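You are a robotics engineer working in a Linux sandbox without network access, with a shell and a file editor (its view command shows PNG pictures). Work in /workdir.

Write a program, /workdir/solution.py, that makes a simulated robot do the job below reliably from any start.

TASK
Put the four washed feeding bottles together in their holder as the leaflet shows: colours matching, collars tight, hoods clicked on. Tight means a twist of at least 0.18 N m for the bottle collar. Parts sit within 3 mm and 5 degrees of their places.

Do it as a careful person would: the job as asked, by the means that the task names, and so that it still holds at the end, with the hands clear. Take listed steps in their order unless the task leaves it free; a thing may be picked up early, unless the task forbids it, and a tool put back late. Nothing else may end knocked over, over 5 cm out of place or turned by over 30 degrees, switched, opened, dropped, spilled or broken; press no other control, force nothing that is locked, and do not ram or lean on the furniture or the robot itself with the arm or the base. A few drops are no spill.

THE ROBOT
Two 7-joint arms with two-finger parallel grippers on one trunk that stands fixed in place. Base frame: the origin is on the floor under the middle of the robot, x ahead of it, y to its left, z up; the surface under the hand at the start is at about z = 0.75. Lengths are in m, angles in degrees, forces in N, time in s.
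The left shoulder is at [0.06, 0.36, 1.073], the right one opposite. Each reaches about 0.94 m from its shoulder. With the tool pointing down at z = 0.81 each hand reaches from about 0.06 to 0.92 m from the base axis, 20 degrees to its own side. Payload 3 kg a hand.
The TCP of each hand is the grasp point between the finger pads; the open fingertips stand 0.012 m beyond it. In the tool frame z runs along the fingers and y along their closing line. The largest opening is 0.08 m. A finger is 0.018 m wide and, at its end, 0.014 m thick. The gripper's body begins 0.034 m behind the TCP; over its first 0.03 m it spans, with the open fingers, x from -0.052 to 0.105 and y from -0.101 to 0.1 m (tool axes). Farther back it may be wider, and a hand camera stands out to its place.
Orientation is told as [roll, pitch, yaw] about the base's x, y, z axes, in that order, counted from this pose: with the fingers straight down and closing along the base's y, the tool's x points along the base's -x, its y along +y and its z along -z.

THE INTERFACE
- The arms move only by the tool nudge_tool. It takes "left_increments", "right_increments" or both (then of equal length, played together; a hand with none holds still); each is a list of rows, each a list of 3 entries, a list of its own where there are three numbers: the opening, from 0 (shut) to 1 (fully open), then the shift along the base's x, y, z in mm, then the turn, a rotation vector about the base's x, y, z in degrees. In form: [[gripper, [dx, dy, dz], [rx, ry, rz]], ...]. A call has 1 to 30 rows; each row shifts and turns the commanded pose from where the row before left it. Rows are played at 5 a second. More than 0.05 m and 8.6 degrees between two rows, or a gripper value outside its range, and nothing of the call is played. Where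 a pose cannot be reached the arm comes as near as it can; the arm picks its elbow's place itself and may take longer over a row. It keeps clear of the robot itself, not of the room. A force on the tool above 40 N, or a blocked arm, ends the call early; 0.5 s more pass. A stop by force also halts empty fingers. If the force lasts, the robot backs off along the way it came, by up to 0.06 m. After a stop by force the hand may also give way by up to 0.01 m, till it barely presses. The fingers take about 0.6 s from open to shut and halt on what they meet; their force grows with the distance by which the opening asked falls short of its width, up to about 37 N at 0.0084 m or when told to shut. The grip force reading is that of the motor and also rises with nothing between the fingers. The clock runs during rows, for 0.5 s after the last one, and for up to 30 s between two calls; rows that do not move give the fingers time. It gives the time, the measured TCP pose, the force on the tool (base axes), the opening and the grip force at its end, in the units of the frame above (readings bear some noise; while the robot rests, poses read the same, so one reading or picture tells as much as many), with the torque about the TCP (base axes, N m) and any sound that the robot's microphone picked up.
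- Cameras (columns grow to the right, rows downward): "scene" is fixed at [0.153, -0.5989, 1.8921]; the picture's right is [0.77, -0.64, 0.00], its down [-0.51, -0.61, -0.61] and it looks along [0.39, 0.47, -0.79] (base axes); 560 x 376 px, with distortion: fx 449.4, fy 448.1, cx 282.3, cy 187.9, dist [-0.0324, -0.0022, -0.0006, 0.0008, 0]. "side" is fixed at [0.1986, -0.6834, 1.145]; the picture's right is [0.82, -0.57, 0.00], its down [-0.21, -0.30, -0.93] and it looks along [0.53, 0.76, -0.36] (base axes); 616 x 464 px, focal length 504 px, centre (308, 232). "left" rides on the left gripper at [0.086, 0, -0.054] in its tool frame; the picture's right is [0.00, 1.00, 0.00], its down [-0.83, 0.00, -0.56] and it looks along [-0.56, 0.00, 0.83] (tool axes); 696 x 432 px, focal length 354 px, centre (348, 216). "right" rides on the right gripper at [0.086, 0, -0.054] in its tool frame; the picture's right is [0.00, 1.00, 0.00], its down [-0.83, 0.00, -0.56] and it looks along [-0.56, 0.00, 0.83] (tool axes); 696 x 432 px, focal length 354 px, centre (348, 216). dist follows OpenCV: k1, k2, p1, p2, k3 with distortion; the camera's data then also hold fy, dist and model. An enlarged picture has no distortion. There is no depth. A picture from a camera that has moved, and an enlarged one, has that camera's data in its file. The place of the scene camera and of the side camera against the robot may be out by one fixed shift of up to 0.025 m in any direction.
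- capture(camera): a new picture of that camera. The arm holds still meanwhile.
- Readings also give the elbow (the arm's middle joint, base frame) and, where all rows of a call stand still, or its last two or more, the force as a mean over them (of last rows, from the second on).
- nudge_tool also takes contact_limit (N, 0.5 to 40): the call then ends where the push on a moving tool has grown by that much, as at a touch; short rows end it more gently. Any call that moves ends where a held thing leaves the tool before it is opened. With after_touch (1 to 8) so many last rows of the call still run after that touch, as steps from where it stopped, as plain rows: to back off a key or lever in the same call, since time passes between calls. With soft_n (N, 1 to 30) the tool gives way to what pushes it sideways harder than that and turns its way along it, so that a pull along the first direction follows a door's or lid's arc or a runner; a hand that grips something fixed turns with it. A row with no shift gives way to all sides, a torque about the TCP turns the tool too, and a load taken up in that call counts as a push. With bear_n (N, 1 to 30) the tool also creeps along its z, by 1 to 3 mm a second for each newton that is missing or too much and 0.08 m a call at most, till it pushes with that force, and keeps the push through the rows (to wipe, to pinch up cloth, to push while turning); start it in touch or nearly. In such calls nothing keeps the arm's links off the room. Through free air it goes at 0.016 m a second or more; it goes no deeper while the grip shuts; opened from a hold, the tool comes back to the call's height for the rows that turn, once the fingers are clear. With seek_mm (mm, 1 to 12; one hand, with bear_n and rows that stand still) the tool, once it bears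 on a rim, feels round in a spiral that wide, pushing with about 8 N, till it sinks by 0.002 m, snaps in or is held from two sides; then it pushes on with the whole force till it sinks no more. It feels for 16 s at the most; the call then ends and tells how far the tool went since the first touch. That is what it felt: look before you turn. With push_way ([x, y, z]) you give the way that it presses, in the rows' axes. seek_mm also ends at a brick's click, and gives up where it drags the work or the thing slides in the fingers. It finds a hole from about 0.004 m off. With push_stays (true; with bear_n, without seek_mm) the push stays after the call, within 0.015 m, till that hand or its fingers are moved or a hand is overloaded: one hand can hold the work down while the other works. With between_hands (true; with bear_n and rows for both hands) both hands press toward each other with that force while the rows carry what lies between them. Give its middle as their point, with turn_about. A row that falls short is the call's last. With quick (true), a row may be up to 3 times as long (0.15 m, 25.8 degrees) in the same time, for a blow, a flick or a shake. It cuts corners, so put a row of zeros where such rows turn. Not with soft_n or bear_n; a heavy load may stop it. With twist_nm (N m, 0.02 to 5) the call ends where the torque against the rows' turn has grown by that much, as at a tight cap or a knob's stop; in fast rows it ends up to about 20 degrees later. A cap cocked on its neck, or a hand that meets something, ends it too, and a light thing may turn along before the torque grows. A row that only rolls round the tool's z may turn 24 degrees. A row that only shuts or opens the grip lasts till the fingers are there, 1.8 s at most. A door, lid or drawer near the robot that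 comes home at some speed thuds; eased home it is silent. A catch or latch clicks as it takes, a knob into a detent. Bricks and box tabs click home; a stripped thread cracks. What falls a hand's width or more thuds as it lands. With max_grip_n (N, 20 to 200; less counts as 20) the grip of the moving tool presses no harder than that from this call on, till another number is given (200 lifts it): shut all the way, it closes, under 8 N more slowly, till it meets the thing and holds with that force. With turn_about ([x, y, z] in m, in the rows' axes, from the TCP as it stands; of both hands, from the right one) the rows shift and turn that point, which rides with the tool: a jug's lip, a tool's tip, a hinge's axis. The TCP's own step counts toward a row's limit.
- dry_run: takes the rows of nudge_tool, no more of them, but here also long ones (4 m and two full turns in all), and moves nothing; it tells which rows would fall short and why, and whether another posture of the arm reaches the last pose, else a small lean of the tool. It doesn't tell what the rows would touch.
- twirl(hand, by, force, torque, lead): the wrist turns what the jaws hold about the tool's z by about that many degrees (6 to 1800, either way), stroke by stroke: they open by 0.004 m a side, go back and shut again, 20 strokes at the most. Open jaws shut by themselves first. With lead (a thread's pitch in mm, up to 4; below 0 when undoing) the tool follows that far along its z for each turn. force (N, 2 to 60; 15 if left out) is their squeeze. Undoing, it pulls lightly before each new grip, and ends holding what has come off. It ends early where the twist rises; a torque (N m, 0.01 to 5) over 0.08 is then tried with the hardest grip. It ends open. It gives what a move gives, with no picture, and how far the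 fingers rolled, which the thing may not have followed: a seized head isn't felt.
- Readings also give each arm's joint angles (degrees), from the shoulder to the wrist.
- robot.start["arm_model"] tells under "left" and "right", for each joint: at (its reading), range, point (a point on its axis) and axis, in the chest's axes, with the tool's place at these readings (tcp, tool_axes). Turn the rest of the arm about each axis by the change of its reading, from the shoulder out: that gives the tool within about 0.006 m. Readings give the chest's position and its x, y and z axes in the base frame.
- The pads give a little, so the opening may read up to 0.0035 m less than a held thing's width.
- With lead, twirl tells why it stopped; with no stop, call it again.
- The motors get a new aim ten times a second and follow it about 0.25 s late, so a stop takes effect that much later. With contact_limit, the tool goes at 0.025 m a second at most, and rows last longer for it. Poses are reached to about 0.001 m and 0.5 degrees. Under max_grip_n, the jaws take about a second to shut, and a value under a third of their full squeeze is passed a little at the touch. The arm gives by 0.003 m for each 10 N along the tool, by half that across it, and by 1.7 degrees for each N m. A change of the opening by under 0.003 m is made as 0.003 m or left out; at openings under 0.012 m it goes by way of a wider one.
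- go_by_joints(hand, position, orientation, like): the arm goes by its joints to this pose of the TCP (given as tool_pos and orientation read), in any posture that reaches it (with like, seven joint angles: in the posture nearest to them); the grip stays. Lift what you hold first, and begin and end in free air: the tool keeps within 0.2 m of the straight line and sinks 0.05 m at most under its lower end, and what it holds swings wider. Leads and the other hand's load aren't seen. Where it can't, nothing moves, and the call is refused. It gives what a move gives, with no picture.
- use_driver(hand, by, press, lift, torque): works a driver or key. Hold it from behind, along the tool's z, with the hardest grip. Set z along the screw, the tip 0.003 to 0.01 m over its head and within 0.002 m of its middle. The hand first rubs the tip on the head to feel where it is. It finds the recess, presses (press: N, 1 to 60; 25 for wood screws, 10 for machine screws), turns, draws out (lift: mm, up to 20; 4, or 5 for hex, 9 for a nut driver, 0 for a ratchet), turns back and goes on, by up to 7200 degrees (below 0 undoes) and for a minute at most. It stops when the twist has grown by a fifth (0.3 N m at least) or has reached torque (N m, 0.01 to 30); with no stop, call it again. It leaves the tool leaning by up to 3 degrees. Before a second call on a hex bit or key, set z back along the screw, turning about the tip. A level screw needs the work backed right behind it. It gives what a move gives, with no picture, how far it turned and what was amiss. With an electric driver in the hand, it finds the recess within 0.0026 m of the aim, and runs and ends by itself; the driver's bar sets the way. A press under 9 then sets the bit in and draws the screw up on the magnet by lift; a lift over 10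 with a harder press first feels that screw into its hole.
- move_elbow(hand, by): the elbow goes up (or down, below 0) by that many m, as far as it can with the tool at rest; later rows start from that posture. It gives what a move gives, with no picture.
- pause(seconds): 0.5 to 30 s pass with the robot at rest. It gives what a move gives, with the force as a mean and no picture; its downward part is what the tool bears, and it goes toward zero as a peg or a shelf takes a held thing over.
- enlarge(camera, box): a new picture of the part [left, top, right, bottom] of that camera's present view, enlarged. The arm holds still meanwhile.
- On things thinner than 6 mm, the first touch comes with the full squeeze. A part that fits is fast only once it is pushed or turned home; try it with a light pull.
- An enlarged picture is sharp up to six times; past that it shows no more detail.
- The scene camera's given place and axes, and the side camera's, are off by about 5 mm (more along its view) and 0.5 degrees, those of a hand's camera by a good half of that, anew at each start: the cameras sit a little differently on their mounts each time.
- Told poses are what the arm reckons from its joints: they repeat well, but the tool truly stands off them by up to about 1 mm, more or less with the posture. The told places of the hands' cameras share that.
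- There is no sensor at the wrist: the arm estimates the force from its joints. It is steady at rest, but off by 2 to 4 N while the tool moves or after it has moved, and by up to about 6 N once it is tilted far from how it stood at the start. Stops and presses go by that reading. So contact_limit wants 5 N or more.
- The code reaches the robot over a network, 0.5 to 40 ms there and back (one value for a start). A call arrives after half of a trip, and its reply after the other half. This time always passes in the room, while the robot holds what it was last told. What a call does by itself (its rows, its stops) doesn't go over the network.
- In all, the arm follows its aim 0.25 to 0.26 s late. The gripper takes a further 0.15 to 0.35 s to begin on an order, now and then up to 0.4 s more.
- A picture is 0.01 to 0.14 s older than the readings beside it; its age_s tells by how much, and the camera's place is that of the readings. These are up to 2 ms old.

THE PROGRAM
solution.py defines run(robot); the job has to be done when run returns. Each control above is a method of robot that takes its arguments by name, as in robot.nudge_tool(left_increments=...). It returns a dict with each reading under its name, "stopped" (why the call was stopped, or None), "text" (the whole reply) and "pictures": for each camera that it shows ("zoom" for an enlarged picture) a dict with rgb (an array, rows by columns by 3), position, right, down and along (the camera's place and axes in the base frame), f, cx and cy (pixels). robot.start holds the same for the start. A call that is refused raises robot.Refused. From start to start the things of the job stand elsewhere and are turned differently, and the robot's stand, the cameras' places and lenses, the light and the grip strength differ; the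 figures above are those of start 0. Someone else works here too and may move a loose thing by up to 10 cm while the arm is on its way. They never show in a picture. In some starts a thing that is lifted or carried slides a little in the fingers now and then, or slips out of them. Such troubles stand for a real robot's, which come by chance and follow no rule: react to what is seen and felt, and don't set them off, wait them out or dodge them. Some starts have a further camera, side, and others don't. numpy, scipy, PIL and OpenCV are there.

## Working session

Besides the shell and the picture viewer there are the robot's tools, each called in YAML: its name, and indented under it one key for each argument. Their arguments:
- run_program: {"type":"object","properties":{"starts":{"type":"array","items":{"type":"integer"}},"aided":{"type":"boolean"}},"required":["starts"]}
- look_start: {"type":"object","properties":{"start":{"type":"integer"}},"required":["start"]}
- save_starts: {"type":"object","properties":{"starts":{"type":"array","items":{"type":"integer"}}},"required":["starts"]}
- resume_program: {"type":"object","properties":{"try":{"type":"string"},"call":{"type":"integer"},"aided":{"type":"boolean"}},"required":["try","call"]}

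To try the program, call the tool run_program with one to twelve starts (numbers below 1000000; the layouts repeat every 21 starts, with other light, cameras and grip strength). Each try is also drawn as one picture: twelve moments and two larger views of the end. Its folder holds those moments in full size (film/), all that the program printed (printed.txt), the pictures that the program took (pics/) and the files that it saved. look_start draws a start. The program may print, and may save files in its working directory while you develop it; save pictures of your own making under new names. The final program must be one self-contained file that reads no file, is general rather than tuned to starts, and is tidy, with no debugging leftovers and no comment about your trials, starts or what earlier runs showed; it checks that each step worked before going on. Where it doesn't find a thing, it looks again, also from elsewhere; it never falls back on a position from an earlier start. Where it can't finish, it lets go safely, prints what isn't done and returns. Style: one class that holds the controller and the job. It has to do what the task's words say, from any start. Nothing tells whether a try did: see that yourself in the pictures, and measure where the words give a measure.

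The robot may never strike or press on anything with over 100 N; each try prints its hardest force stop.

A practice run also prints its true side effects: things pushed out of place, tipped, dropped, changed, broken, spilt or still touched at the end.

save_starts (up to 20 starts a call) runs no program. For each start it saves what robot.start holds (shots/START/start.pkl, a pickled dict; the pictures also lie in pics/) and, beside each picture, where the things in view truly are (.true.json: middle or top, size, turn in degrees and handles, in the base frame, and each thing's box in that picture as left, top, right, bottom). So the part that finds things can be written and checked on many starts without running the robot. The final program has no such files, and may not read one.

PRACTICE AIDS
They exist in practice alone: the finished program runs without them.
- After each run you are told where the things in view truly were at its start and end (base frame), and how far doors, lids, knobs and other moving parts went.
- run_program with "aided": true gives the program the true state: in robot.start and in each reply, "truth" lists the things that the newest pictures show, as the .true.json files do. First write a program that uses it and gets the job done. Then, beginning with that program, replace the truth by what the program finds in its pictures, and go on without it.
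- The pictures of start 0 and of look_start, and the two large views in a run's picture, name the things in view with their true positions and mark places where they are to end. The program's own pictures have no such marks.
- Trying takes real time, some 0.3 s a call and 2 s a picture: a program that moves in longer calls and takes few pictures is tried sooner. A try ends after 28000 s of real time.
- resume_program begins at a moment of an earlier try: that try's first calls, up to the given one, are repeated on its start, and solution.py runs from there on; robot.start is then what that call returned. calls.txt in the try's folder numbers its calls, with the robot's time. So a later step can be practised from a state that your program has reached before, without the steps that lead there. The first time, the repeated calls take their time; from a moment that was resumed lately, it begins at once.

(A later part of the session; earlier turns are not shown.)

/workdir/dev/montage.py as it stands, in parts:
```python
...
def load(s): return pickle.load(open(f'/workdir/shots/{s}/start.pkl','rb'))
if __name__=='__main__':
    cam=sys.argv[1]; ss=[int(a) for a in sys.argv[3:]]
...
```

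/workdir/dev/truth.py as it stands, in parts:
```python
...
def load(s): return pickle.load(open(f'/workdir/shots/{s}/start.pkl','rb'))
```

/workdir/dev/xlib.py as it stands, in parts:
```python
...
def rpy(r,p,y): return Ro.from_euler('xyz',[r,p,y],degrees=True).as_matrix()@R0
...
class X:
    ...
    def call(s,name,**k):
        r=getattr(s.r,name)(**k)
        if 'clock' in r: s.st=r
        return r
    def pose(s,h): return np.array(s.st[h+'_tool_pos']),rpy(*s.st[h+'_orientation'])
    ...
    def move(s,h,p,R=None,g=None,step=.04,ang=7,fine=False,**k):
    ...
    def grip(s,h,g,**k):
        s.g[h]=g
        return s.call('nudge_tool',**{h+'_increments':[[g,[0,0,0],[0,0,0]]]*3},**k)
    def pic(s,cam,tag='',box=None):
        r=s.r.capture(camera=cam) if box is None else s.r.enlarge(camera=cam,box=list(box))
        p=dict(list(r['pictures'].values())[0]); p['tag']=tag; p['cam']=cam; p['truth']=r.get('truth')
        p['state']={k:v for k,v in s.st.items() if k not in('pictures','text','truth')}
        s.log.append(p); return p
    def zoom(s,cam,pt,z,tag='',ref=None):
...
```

run_program:
  starts: [0]
  aided: true

```text
start 0: the program ran to its end; ended at 37 s after 43 calls; force stops 0; side effects: none; picture: runs/005_start0/film.png
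truly, at the start (base frame, m): bottle holder middle [0.67, 0.135, 0.767], turned -91.0 degrees; feeding bottle middle [0.649, 0.405, 0.814], turned -91.0 degrees; vent tube middle [0.478, 0.368, 0.77], turned -18.0 degrees; rubber teat middle [0.533, -0.115, 0.777], turned -67.0 degrees; feeding bottle middle [0.641, 0.533, 0.814], turned 18.0 degrees; vent tube middle [0.469, 0.466, 0.77], turned -167.0 degrees; rubber teat middle [0.466, -0.079, 0.774], turned -61.0 degrees; feeding bottle middle [0.763, 0.415, 0.814], turned 48.0 degrees; vent tube middle [0.514, 0.43, 0.77], turned -55.0 degrees; rubber teat middle [0.675, -0.088, 0.777], turned -90.0 degrees; feeding bottle middle [0.567, 0.517, 0.814], turned -90.0 degrees; vent tube middle [0.73, 0.535, 0.77], turned 35.0 degrees; rubber teat middle [0.835, -0.153, 0.769], turned -93.0 degrees; bottle collar middle [0.605, -0.134, 0.768], turned 13.0 degrees; bottle hood middle [0.741, -0.071, 0.781], turned 103.0 degrees; bottle collar middle [0.943, -0.267, 0.76], turned -126.0 degrees
truly, at the end (base frame, m): bottle holder middle [0.67, 0.135, 0.767], turned -91.0 degrees; feeding bottle middle [0.649, 0.405, 0.814], turned -91.0 degrees; vent tube middle [0.478, 0.368, 0.77], turned -18.0 degrees; rubber teat middle [0.533, -0.115, 0.777], turned -67.0 degrees; feeding bottle middle [0.641, 0.533, 0.814], turned 18.0 degrees; vent tube middle [0.469, 0.466, 0.77], turned -167.0 degrees; rubber teat middle [0.466, -0.079, 0.774], turned -61.0 degrees; feeding bottle middle [0.763, 0.415, 0.814], turned 48.0 degrees; vent tube middle [0.514, 0.43, 0.77], turned -55.0 degrees; rubber teat middle [0.675, -0.088, 0.777], turned -90.0 degrees; feeding bottle middle [0.567, 0.517, 0.814], turned -90.0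 degrees; vent tube middle [0.73, 0.535, 0.77], turned 35.0 degrees; rubber teat middle [0.835, -0.153, 0.769], turned -93.0 degrees; bottle collar middle [0.605, -0.134, 0.768], turned 13.0 degrees; bottle hood middle [0.741, -0.071, 0.781], turned 103.0 degrees; bottle collar middle [0.943, -0.267, 0.76], turned -126.0 degrees
teat 14.4 right [0.5064, -0.1149, 0.888] [0.0, 0.0, 0.0] F [-0.9, -2.7, -0.9] T [0.11, -0.11, 0.03] w 0.08 0.0  
collar 16.4 right [0.5783, -0.1346, 0.879] [0.0, 0.0, 0.0] F [-4.9, -0.4, -0.4] T [0.01, -0.51, 0.07] w 0.08 0.0  
hood 19.5 right [0.7144, -0.0711, 0.8933] [0.0, 0.0, 0.0] F [-3.6, 0.5, -0.5] T [-0.03, -0.3, 0.03] w 0.08 0.1  
ring 21.7 right [0.6416, 0.0205, 0.8811] [0.0, 0.0, 0.0] F [-1.0, 0.6, -2.3] T [-0.15, 0.01, -0.01] w 0.08 0.0  
ring 24.4 right [0.6854, 0.0197, 0.8801] [0.2, 22.9, 0.2] F [-1.1, 0.3, -1.1] T [-0.04, -0.09, 0.01] w 0.08 0.1  
tube 31.1 left [0.4451, 0.4663, 0.9212] [0.1, 9.9, -0.2] F [0.0, -0.3, 0.0] T [-0.06, 0.0, -0.16] w 0.08 0.1  
bottle 33.7 left [0.6005, 0.4042, 0.9735] [-0.1, 0.4, 0.0] F [-0.1, -0.2, 0.2] T [-0.06, -0.02, -0.05] w 0.08 0.1  
holder 37.2 left [0.5879, 0.201, 0.9642] [0.0, -0.3, 0.3] F [1.5, 0.4, 0.2] T [-0.14, 0.19, -0.02] w 0.08 0.0
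```

```bash
cd /workdir; cat > dev/sheet.py <<'E'
import pickle,sys,cv2,numpy as np,glob
def sheet(ims,out,n=3,scale=1,tags=None):
    H=max(i.shape[0] for i in ims);W=max(i.shape[1] for i in ims)
    b=[cv2.copyMakeBorder(x,0,H-x.shape[0],0,W-x.shape[1],0) for x in ims]
    if scale!=1: b=[cv2.resize(x,None,fx=scale,fy=scale,interpolation=cv2.INTER_AREA) for x in b]
    if tags:
        for x,t in zip(b,tags): cv2.putText(x,str(t),(4,16),0,.55,(255,0,255),2)
    while len(b)%n: b.append(np.zeros_like(b[0]))
    cv2.imwrite(out,np.vstack([np.hstack(b[i:i+n]) for i in range(0,len(b),n)])[...,::-1])
def log(run): return pickle.load(open(glob.glob(f'/workdir/runs/{run}*/log.pkl')[0],'rb'))
if __name__=='__main__':
    L=log(sys.argv[1]); idx=[int(a) for a in sys.argv[4:]] or range(len(L))
    sheet([L[i]['rgb'] for i in idx],'/tmp/m.png',int(sys.argv[2]),float(sys.argv[3]),[f"{i} {L[i]['tag']}" for i in idx])
E
ls runs/005_start0; python3 dev/sheet.py 005 3 1 1 2 3 4 6 8 10 12 16; cd dev; python3 - <<'E'
from sheet import *
from xlib import *
for i,p in enumerate(log('005')):
    h=p['cam']
    if h=='side': continue
    R=rpy(*p['state'][h+'_orientation']); print(i,p['tag'],np.round(R.T@(p['position']-p['state'][h+'_tool_pos']),4),np.round(R.T@p['along'],4),np.round(R.T@p['right'],4),p['f'],p['age_s'])
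E
```

```text
calls.txt
film
film.png
log.pkl
pics
printed.txt
solution.py
4 pad [ 0.0861  0.0001 -0.0539] [-0.5637  0.0012  0.826 ] [ 7.e-04  1.e+00 -1.e-03] 1060.9 0.05
5 teat [ 0.0864 -0.0001 -0.0536] [-0.562   0.0016  0.8271] [ 7.0e-04  1.0e+00 -1.5e-03] 353.6 0.044
6 teatz [ 0.0864 -0.0001 -0.0536] [-0.562   0.0016  0.8271] [ 7.0e-04  1.0e+00 -1.5e-03] 1756.0 0.041
7 collar [ 0.0865  0.0001 -0.0537] [-0.5627  0.0016  0.8267] [ 8.0e-04  1.0e+00 -1.4e-03] 353.6 0.035
8 collarz [ 0.0865  0.0001 -0.0537] [-0.5627  0.0016  0.8267] [ 8.0e-04  1.0e+00 -1.4e-03] 1414.6 0.032
9 hood [ 0.0861  0.0001 -0.0536] [-0.5622  0.0012  0.8269] [ 5.e-04  1.e+00 -1.e-03] 353.6 0.043
10 hoodz [ 0.0861  0.0001 -0.0536] [-0.5622  0.0012  0.8269] [ 5.e-04  1.e+00 -1.e-03] 1236.9 0.04
11 ring [ 0.0864 -0.0002 -0.0536] [-0.5623  0.0015  0.8269] [ 4.0e-04  1.0e+00 -1.5e-03] 353.6 0.034
12 ringz [ 0.0864 -0.0002 -0.0536] [-0.5623  0.0015  0.8269] [ 4.0e-04  1.0e+00 -1.5e-03] 1060.9 0.03
13 ring [ 0.0861 -0.0001 -0.0538] [-5.627e-01  6.000e-04  8.267e-01] [ 7.e-04  1.e+00 -4.e-04] 353.6 0.031
14 ringz [ 0.0861 -0.0001 -0.0538] [-5.627e-01  6.000e-04  8.267e-01] [ 7.e-04  1.e+00 -4.e-04] 1060.9 0.051
15 tube [ 0.0849 -0.0005 -0.0533] [-5.637e-01  6.000e-04  8.260e-01] [ 1.e-04  1.e+00 -6.e-04] 353.6 0.046
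16 tubez [ 0.0849 -0.0005 -0.0533] [-5.637e-01  6.000e-04  8.259e-01] [ 1.e-04  1.e+00 -6.e-04] 1060.9 0.042
17 bottle [ 0.0852 -0.0003 -0.0532] [-0.5627  0.0013  0.8267] [ 1.4e-03  1.0e+00 -7.0e-04] 353.6 0.037
18 bottlez [ 0.0852 -0.0003 -0.0532] [-0.5627  0.0013  0.8267] [ 1.4e-03  1.0e+00 -7.0e-04] 848.7 0.033
19 holder [ 0.0852 -0.0004 -0.0532] [-0.5624  0.0012  0.8269] [ 1.7e-03  1.0e+00 -3.0e-04] 353.6 0.045
```

View /tmp/m.png

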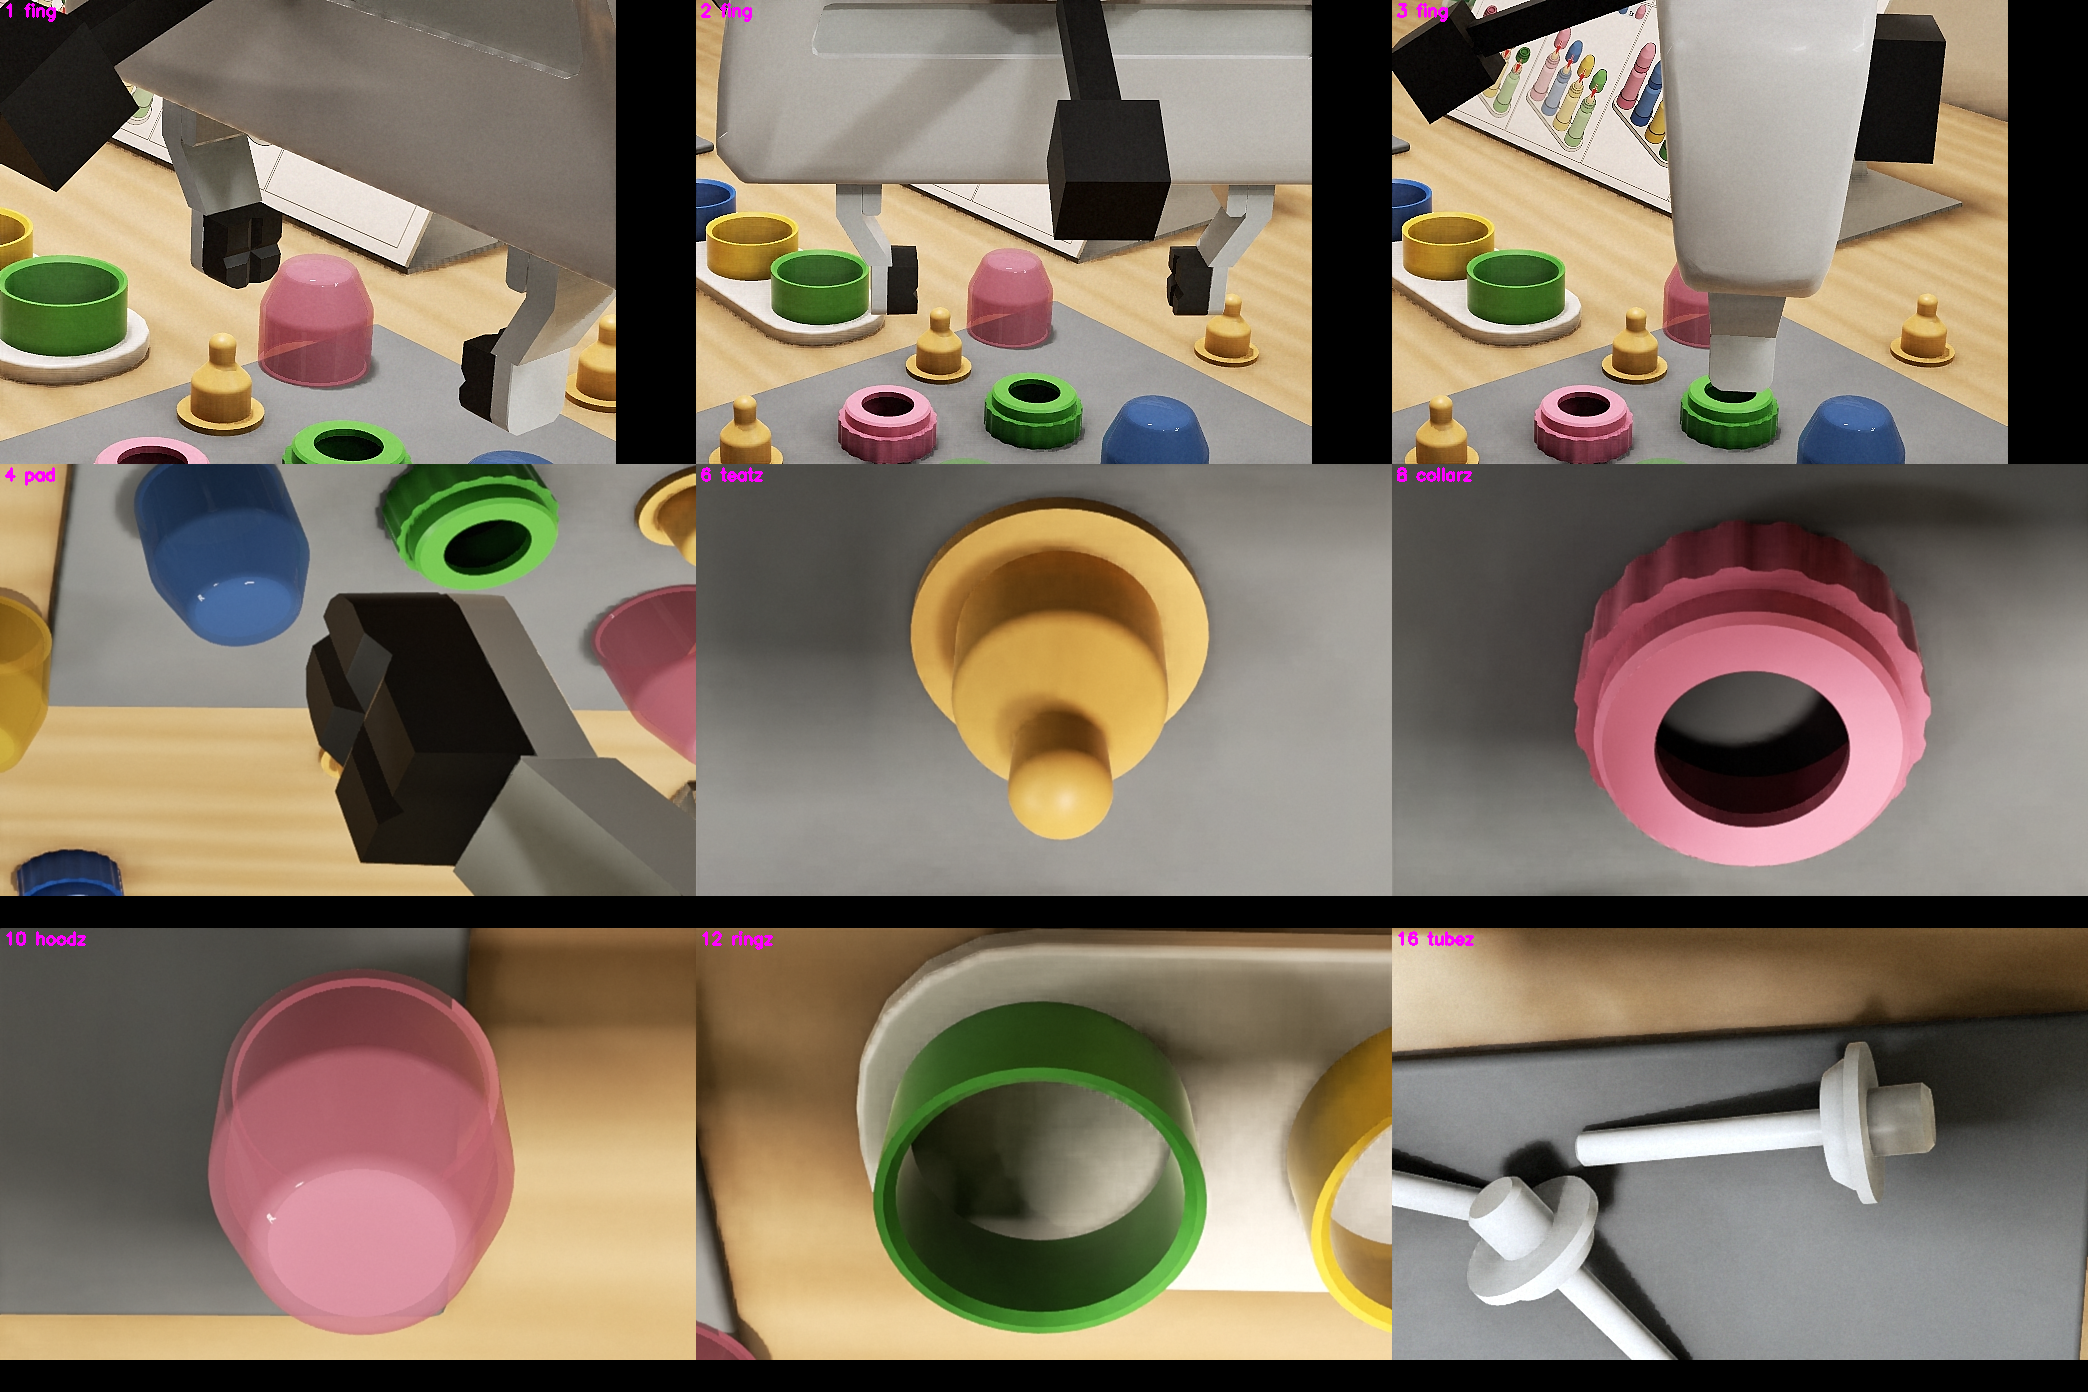

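```bash
cd /workdir; cat > dev/e2.py <<'E'
def look(x,h,pt,R,d,tag,z=None):
    al=R@[-.563,0,.826]; c=np.array(pt)-al*d
    x.move(h,c-R@[.086,0,-.054],R); x.call('pause',seconds=.5)
    x.zoom(h,pt,z,tag)
def main(x):
    side=x.pic('side')
    for h in('left','right'):
        for g in (1,.6,.3,0):
            x.grip(h,g); x.call('pause',seconds=1); x.pic(h,f'fing')
        x.grip(h,1)
    for tag,pt,z in [('teat',[.533,-.115,.777],6),('collar',[.605,-.134,.768],6),('hood',[.741,-.071,.781],6),('ring',[.668,.02,.77],6),('bottle',[.649,.405,.814],6),('tube',[.469,.466,.77],6)]:
        x.zoom('side',pt,z,tag,side)
    for R in (rpy(0,-25,0),rpy(0,-10,70),rpy(0,-10,-70),rpy(0,15,0)):
        x.move('right',x.pose('right')[0]*[1,1,0]+[0,0,.98],R)
        look(x,'right',[.533,-.115,.777],R,.22,'teat',5)
        look(x,'right',[.605,-.134,.768],R,.22,'collar',4)
        look(x,'right',[.741,-.071,.781],R,.22,'hood',3.5)
        look(x,'right',[.668,.02,.77],R,.22,'ring',3)
    x.move('right',[.5,-.35,1.0],rpy(0,0,0))
    for R in (rpy(0,-25,0),rpy(0,-10,70),rpy(0,-10,-70),rpy(0,15,0)):
        x.move('left',x.pose('left')[0]*[1,1,0]+[0,0,1.0],R)
        look(x,'left',[.649,.405,.814],R,.3,'bottle',2.4)
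        look(x,'left',[.469,.466,.77],R,.3,'tube',3.5)
        look(x,'left',[.668,.2,.77],R,.3,'holder',1.5)
E
cat dev/xlib.py dev/e2.py > solution.py
```

```text
(no output)
```

run_program:
  starts: [0]

```text
start 0: the program ran to its end; ended at 127 s after 126 calls; force stops 0; side effects: none; picture: runs/006_start0/film.png
truly, at the start (base frame, m): bottle holder middle [0.67, 0.135, 0.767], turned -91.0 degrees; feeding bottle middle [0.649, 0.405, 0.814], turned -91.0 degrees; vent tube middle [0.478, 0.368, 0.77], turned -18.0 degrees; rubber teat middle [0.533, -0.115, 0.777], turned -67.0 degrees; feeding bottle middle [0.641, 0.533, 0.814], turned 18.0 degrees; vent tube middle [0.469, 0.466, 0.77], turned -167.0 degrees; rubber teat middle [0.466, -0.079, 0.774], turned -61.0 degrees; feeding bottle middle [0.763, 0.415, 0.814], turned 48.0 degrees; vent tube middle [0.514, 0.43, 0.77], turned -55.0 degrees; rubber teat middle [0.675, -0.088, 0.777], turned -90.0 degrees; feeding bottle middle [0.567, 0.517, 0.814], turned -90.0 degrees; vent tube middle [0.73, 0.535, 0.77], turned 35.0 degrees; rubber teat middle [0.835, -0.153, 0.769], turned -93.0 degrees; bottle collar middle [0.605, -0.134, 0.768], turned 13.0 degrees; bottle hood middle [0.741, -0.071, 0.781], turned 103.0 degrees; bottle collar middle [0.943, -0.267, 0.76], turned -126.0 degrees
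truly, at the end (base frame, m): bottle holder middle [0.67, 0.135, 0.767], turned -91.0 degrees; feeding bottle middle [0.649, 0.405, 0.814], turned -91.0 degrees; vent tube middle [0.478, 0.368, 0.77], turned -18.0 degrees; rubber teat middle [0.533, -0.115, 0.777], turned -67.0 degrees; feeding bottle middle [0.641, 0.533, 0.814], turned 18.0 degrees; vent tube middle [0.469, 0.466, 0.77], turned -167.0 degrees; rubber teat middle [0.466, -0.079, 0.774], turned -61.0 degrees; feeding bottle middle [0.763, 0.415, 0.814], turned 48.0 degrees; vent tube middle [0.514, 0.43, 0.77], turned -55.0 degrees; rubber teat middle [0.675, -0.088, 0.777], turned -90.0 degrees; feeding bottle middle [0.567, 0.517, 0.814], turned -90.0 degrees; vent tube middle [0.73, 0.535, 0.77], turned 35.0 degrees; rubber teat middle [0.835, -0.153, 0.769], turned -93.0 degrees; bottle collar middle [0.605, -0.134, 0.768], turned 13.0 degrees; bottle hood middle [0.741, -0.071, 0.781], turned 103.0 degrees; bottle collar middle [0.943, -0.267, 0.76], turned -126.0 degrees
```

```bash
cd /workdir; cat runs/006_start0/printed.txt; python3 dev/sheet.py 006 3 1 9 10 11 12 13 14 1 2 4
```

```text
(no output)
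```

View /tmp/m.png

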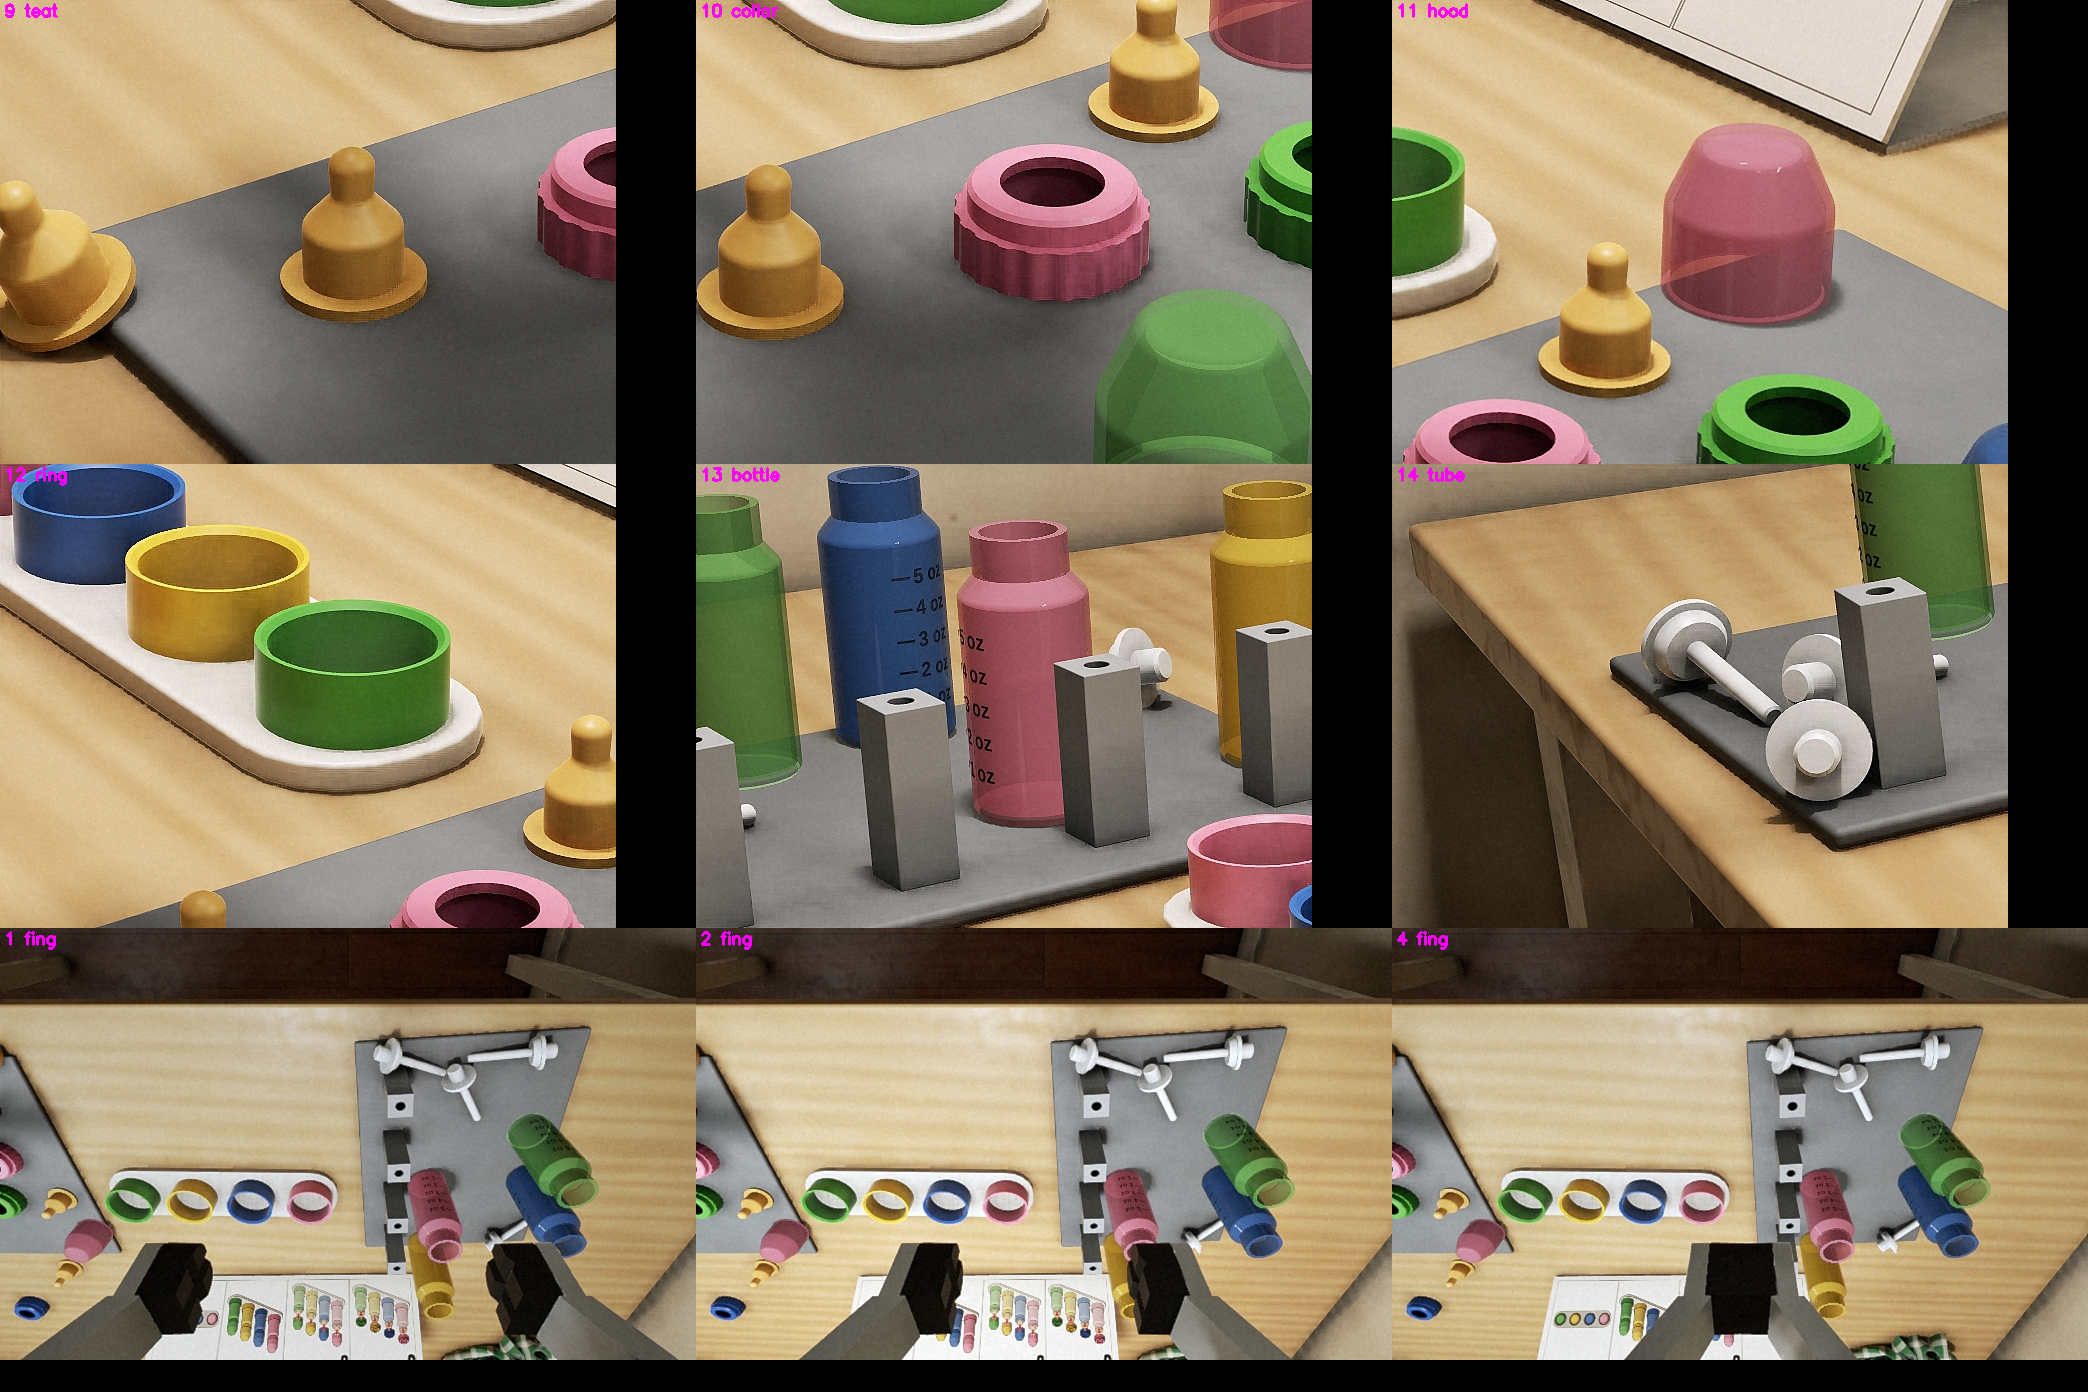

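```bash
cd /workdir
cat > dev/vcore.py <<'E'
import numpy as np, cv2
from types import SimpleNamespace as NS
from scipy.spatial.transform import Rotation
MM=1e-3
UP=np.array([0,0,1.])
def unit(v):
    v=np.asarray(v,float); return v/(np.linalg.norm(v,axis=-1,keepdims=True)+1e-12)
def turn(rv): return Rotation.from_rotvec(rv).as_matrix()
def across(a):
    e1=unit(np.cross(a,[0,1,0] if abs(a[1])<.9 else [1,0,0])); return e1,np.cross(a,e1)
def make_shape(profile):
    v=np.array(profile,float)*MM
    d=np.roll(v,-1,0)-v
    n=unit(np.c_[d[:,1],-d[:,0]])
    solid=np.zeros((int(v[:,1].max()*1e4)+21,int(v[:,0].max()*1e4)+11),np.uint8)
    cv2.fillPoly(solid,[np.round(v*1e4+[0,10]).astype(np.int32)],1)
    solid=cv2.erode(solid,np.ones((5,5),np.uint8))>0
    return NS(v=v,n=n,solid=solid,height=v[:,1].max(),radius=v[:,0].max())
STEPS=np.r_[np.arange(.8,6,.7),np.arange(6,30,1.5),np.arange(30,120,3)]*MM
def pierces(shape,P,D):
    Q=P[:,None]+D[:,None]*STEPS[STEPS<2*shape.radius+shape.height,None]
    r=np.minimum(np.hypot(Q[...,0],Q[...,1])*1e4,shape.solid.shape[1]-1).astype(int)
    z=np.clip(Q[...,2]*1e4+10,0,shape.solid.shape[0]-1).astype(int)
    return shape.solid[z,r].any(1)
def outline(shape,p,a,eye,gap=2*MM):
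    w=eye-p; ez=w@a; e1=w-ez*a; er=np.linalg.norm(e1)+1e-9
    e1=e1/er if er>1e-6 else across(a)[0]
    B=np.array([e1,np.cross(a,e1),a])
    rows=[]
    v,n=shape.v,shape.n; K=len(v)
    for i in range(K):
        r,z=v[i]
        if r>0:
            m=max(8,int(2*np.pi*r/gap)); th=(np.arange(m)+.5)*2*np.pi/m
            f0,f1=(k[0]*(er*np.cos(th)-r)+k[1]*(ez-z)>0 for k in(n[i-1],n[i]))
            convex=n[i-1,0]*n[i,1]-n[i-1,1]*n[i,0]>0
            rim=(f0!=f1)&convex
            keep=rim|(f0&f1&(n[i-1]@n[i]<.8))
            t=th[keep]; k=unit(n[i-1]+n[i]); o=np.ones_like(t)
            rows.append(np.c_[r*o,z*o,t,k[0]*o,k[1]*o,0*o,rim[keep],i*o,0*o])
        if n[i,0]>.05:
            c=(n[i,0]*r-n[i,1]*(ez-z))/(n[i,0]*er)
            if abs(c)<1:
                d=v[(i+1)%K]-v[i]; m=int(np.linalg.norm(d)/gap+.5); s=(np.arange(m)+.5)/max(m,1); o=np.ones(m)
                for sg in(1,-1): rows.append(np.c_[r+s*d[0],z+s*d[1],sg*np.arccos(c)*o,n[i,0]*o,n[i,1]*o,o,o,i*o,s])
    r,z,th,nr,nz,line,rim,idx,s=np.vstack(rows).T
    co,si=np.cos(th),np.sin(th)
    P=np.c_[r*co,r*si,z]; N=np.c_[nr*co,nr*si,nz]
    T=np.where(line[:,None]>0,np.c_[-nz*co,-nz*si,nr],np.c_[-si,co,0*co])
    D=unit([er,0,ez]-P)
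    seen=~pierces(shape,P,D)
    free=(rim>0)&~pierces(shape,P,-D)
    return NS(P=p+P[seen]@B,T=T[seen]@B,N=N[seen]@B,free=free[seen],idx=idx[seen].astype(int),s=s[seen],rad=np.c_[co,si,0*co][seen]@B)
def make_view(pic):
    lab=cv2.cvtColor(pic['rgb'].astype(np.float32)/255,cv2.COLOR_RGB2Lab)
    return NS(rgb=pic['rgb'],lab=cv2.GaussianBlur(lab,(0,0),.8),c=np.array(pic['position']),M=Rotation.from_matrix(np.array([pic['right'],pic['down'],pic['along']])).as_matrix(),f=pic['f'],o=np.array([pic['cx'],pic['cy']])-.5)
def project(view,P):
    Q=(P-view.c)@view.M.T
    return Q[...,:2]/np.maximum(Q[...,2:],1e-3)*view.f+view.o,Q[...,2]
def image_edges(view,o):
    u,z=project(view,o.P)
    t=unit(project(view,o.P+o.T*1e-4)[0]-u); n=np.c_[t[:,1],-t[:,0]]
    n*=np.where(((project(view,o.P+o.N*1e-4)[0]-u)*n).sum(1)<0,-1,1)[:,None]
    return u,n,z
def find_edges(view,u,n,sig):
    L=int(min(3*sig+3,60)); s=np.arange(-L,L+1.)
    t=np.c_[-n[:,1],n[:,0]]
    prof=0
    for k in(-1.5,0,1.5):
        q=(u[:,None]+n[:,None]*s[:,None]+k*t[:,None]).astype(np.float32)
        prof=prof+cv2.remap(view.lab,q[...,0],q[...,1],cv2.INTER_LINEAR,borderMode=cv2.BORDER_REPLICATE)/3
    g=np.linalg.norm(prof[:,2:]-prof[:,:-2],axis=2)/2
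    a,b,c=g[:,:-2],g[:,1:-1],g[:,2:]
    pos=s[2:-2]+.5*(a-c)/np.minimum(a-2*b+c,-1e-6)
    like=((b>=a)&(b>c))*b**2/(b**2+1.5**2)*b**.3
    w=like*np.exp(-.5*(np.clip(pos,-99,99)/sig)**2)
    j=w.argmax(1); i=np.arange(len(u))
    H,W=view.lab.shape[:2]
    ok=(u[:,0]>3)&(u[:,1]>3)&(u[:,0]<W-4)&(u[:,1]<H-4)
    st=b[i,j]
    return np.clip(pos[i,j],-99,99),st**2/(st**2+1.5**2)*ok*(w[i,j]>0)
def draw(view,outs,im=None):
    im=view.rgb.copy() if im is None else im
    for o in outs:
        for (x,y),f in zip(project(view,o.P)[0],o.free):
            if abs(x)<3000 and abs(y)<3000: cv2.circle(im,(int(x*16),int(y*16)),14,(255,0,0) if f else (0,255,255),-1,cv2.LINE_AA,4)
    return im
E
cat > dev/measure.py <<'E'
from vcore import *
from sheet import *
import sys
np.set_printoptions(precision=2,suppress=True,linewidth=200)
PROF=dict(
teat=[(0,0),(18,0),(18,2.5),(12.5,2.5),(12.5,16),(11.5,18.5),(5.5,24),(4.9,26),(5.6,32.5),(4.6,35.5),(2.5,37.2),(0,37.5)],
collar=[(19,0),(24.7,0),(24.7,13),(22,13),(22,19),(21,20),(13.3,20),(13.3,18),(19,18)],
hood=[(22.5,0),(24.5,0),(25,26),(21,39),(15.5,46),(13,47),(0,47),(0,45),(19,39),(22.5,26)],
bottle=[(0,0),(23.5,0),(25,1.5),(25,88),(24,90),(18,96),(18,112),(15,112),(15,96),(23,88),(23,2),(0,2)],
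ring=[(26,8),(29.5,8),(29.5,34),(28,34),(26,32)],
tube=[(0,0),(4,0),(4,62),(11.5,62),(14,67),(17.5,67),(17.5,70),(7,70),(7,81),(6,82),(0,82)])
L=log('006')
init=dict(teat=([.533,-.115,.758],UP),collar=([.605,-.134,.758],UP),hood=([.741,-.071,.758],UP),ring=([.668,.0225,.75],UP),bottle=([.649,.405,.758],UP))
a=unit([-.2,.95,.205]); init['tube']=(np.array([.469,.466,.77])-a*.041,a)
def ba(kind):
    prof=np.array(PROF[kind],float); prof0=prof.copy()
    V=[make_view(p) for p in L if p['tag']==kind]
    p0,a0=init[kind]; K=len(prof)
    poses=[]
    for v in V:   # coarse image-plane search per view
        sh=make_shape(prof); p=np.array(p0,float)
        o=outline(sh,p,a0,v.c); u,n,z=image_edges(v,o)
        gx=cv2.Sobel(cv2.GaussianBlur(v.lab,(0,0),1.5),-1,1,0)/8; gy=cv2.Sobel(cv2.GaussianBlur(v.lab,(0,0),1.5),-1,0,1)/8
        best=(-1,)
        for dx in range(-80,81,2):
            for dy in range(-80,81,2):
                q=np.clip((u+[dx,dy]).astype(int),0,[gx.shape[1]-1,gx.shape[0]-1])
                g=np.linalg.norm(gx[q[:,1],q[:,0]]*n[:,:1]+gy[q[:,1],q[:,0]]*n[:,1:],axis=1)
                sc=(g/(g+1.5)).sum()
                if sc>best[0]: best=(sc,dx,dy)
        poses.append(p+(v.M[0]*best[1]+v.M[1]*best[2])*z.mean()/v.f)
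    a=np.array(a0,float)
    for it,sg in enumerate([1,1,.7,.7,.5,.5,.5,.4,.4,.3,.3,.3,.25,.25,.25,.25]):
        sh=make_shape(prof); n_=2*K+2+3*len(V); H=np.zeros((n_,n_)); b=np.zeros(n_); res=[]
        e1,e2=across(a)
        for k,v in enumerate(V):
            o=outline(sh,poses[k],a,v.c,1*MM); u,n,z=image_edges(v,o); px=v.f/z.mean()*MM
            d,w=find_edges(v,u,n,max(sg*px,.8)); d=d/px; w=w/(1+(d/sg*1.5)**2)
            G=n@v.M[:2]-((n*(u-v.o)).sum(1)/v.f)[:,None]*v.M[2]
            J=np.zeros((len(d),n_)); i=np.arange(len(d))
            for off,wt in((0,1-o.s),(1,o.s)):
                J[i,2*((o.idx+off)%K)]+=wt*(G*o.rad).sum(1); J[i,2*((o.idx+off)%K)+1]+=wt*(G@a)
            h=(o.P-poses[k])/MM
            J[:,2*K]=(G*np.cross(e1,h)).sum(1); J[:,2*K+1]=(G*np.cross(e2,h)).sum(1)
            J[:,2*K+2+3*k:2*K+5+3*k]=G
            H+=J.T@(J*w[:,None]); b+=J.T@(w*d); res.append(np.sqrt((w*d*d).sum()/w.sum()))
            al=v.M[2]; j=slice(2*K+2+3*k,2*K+5+3*k); H[j,j]+=.002*np.eye(3); b[j]+=.002*(np.array(p0)-poses[k])/MM
        pri=np.full((K,2),.3 if it>1 else 1e4); pri[prof0[:,0]==0,0]=1e6; pri[prof0[:,1]==prof0[:,1].max(),1]=1e6
        if kind!='ring': pri[prof0[:,0]==prof0[:,0].max(),0]=1e6 if kind in('teat','bottle','tube') else pri[1,0]
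        if kind in('collar','hood'): pri[prof0[:,1]==0,1]=1e6
        H[:2*K,:2*K]+=np.diag(pri.ravel()); b[:2*K]+=pri.ravel()*(prof0-prof).ravel()
        if kind!='tube': H[2*K,2*K]+=1e9; H[2*K+1,2*K+1]+=1e9
        x=np.linalg.solve(H,b)
        prof+=x[:2*K].reshape(K,2); prof[prof0[:,0]==0,0]=0; a=turn(e1*x[2*K]+e2*x[2*K+1])@a
        for k in range(len(V)): poses[k]=poses[k]+x[2*K+2+3*k:2*K+5+3*k]*MM
    print(kind,np.array(res),a); print([tuple(float(c) for c in np.round(q,1)) for q in prof]); print((np.array(poses)-p0).T/MM)
    return [draw(v,[outline(make_shape(prof),q,a,v.c)]) for v,q in zip(V,poses)]
if __name__=='__main__':
    ims=[]
    for k in sys.argv[1:]:
        r=ba(k); ims+=[r[0],r[1]]
    sheet(ims,'/tmp/m.png',4,.75)
E
cd dev; python3 measure.py teat collar hood ring bottle tube
```

```text
teat [0.06 0.06 0.07 0.06 0.07] [-0. -0.  1.]
[(0.0, 0.0), (18.0, -0.1), (18.0, 2.8), (12.5, 2.8), (12.4, 16.2), (11.6, 18.0), (5.8, 24.2), (5.3, 26.0), (5.7, 33.0), (4.7, 35.2), (2.3, 36.8), (0.0, 37.5)]
[[  2.45   0.93  -0.75   1.76   2.61]
 [-15.8    2.05   2.53  -0.87   1.96]
 [ 11.96   3.04   2.38   2.39   1.82]]
collar [0.09 0.1  0.1  0.09 0.1 ] [ 0. -0.  1.]
[(20.1, 0.0), (25.0, -0.0), (25.0, 12.9), (21.7, 12.8), (21.8, 18.7), (20.6, 20.0), (13.3, 20.0), (13.4, 16.9), (19.0, 18.0)]
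[[  6.48   3.29  -0.01   2.33   3.69]
 [-10.68   1.92   4.24  -2.5    1.66]
 [  8.22   1.68   0.92   0.59  -0.8 ]]
hood [0.08 0.07 0.05 0.07 0.06] [-0. -0.  1.]
[(23.0, 0.0), (24.9, -0.0), (24.8, 27.0), (19.9, 38.6), (16.5, 45.3), (13.4, 47.0), (0.0, 47.0), (0.0, 45.0), (19.0, 39.0), (22.5, 26.0)]
[[10.16  4.02  0.37  2.6   4.22]
 [-7.96  2.23  5.48 -2.43  1.93]
 [ 6.74  1.07  0.01 -0.15 -1.76]]
ring [0.09 0.1  0.07 0.08 0.05] [-0. -0.  1.]
[(26.2, 9.7), (29.9, 9.4), (30.1, 34.0), (28.3, 34.0), (26.3, 31.9)]
[[12.41  5.59  0.65  3.11  4.6 ]
 [-7.08 -2.88  1.2  -8.79 -3.03]
 [ 5.23  0.57 -0.54 -0.73 -2.87]]
bottle [0.1  0.08 0.09 0.1  0.09] [-0. -0.  1.]
[(0.0, 0.0), (22.2, -0.8), (25.0, 2.7), (25.0, 87.2), (23.9, 89.4), (18.4, 96.0), (18.5, 112.0), (14.9, 112.0), (14.9, 95.1), (23.3, 88.4), (23.3, 3.9), (0.0, 2.0)]
[[  3.71  -2.01  -0.81   1.6   -0.93]
 [-15.75   1.83  -1.79   3.72   1.92]
 [ 13.92  -1.54  -0.25  -0.73   0.9 ]]
tube [0.11 0.07 0.08 0.07 0.06] [-0.18  0.96  0.21]
[(0.0, 0.0), (4.1, 0.7), (4.0, 60.2), (11.9, 60.1), (14.5, 65.9), (17.5, 66.0), (17.5, 69.1), (7.5, 69.1), (7.5, 80.6), (5.9, 82.0), (0.0, 82.0)]
[[  1.62  -4.08  -2.43   0.07  -2.66]
 [-21.12   1.43  -4.44   4.7    1.6 ]
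 [ 15.96  -0.9    1.52  -0.1    1.65]]
```

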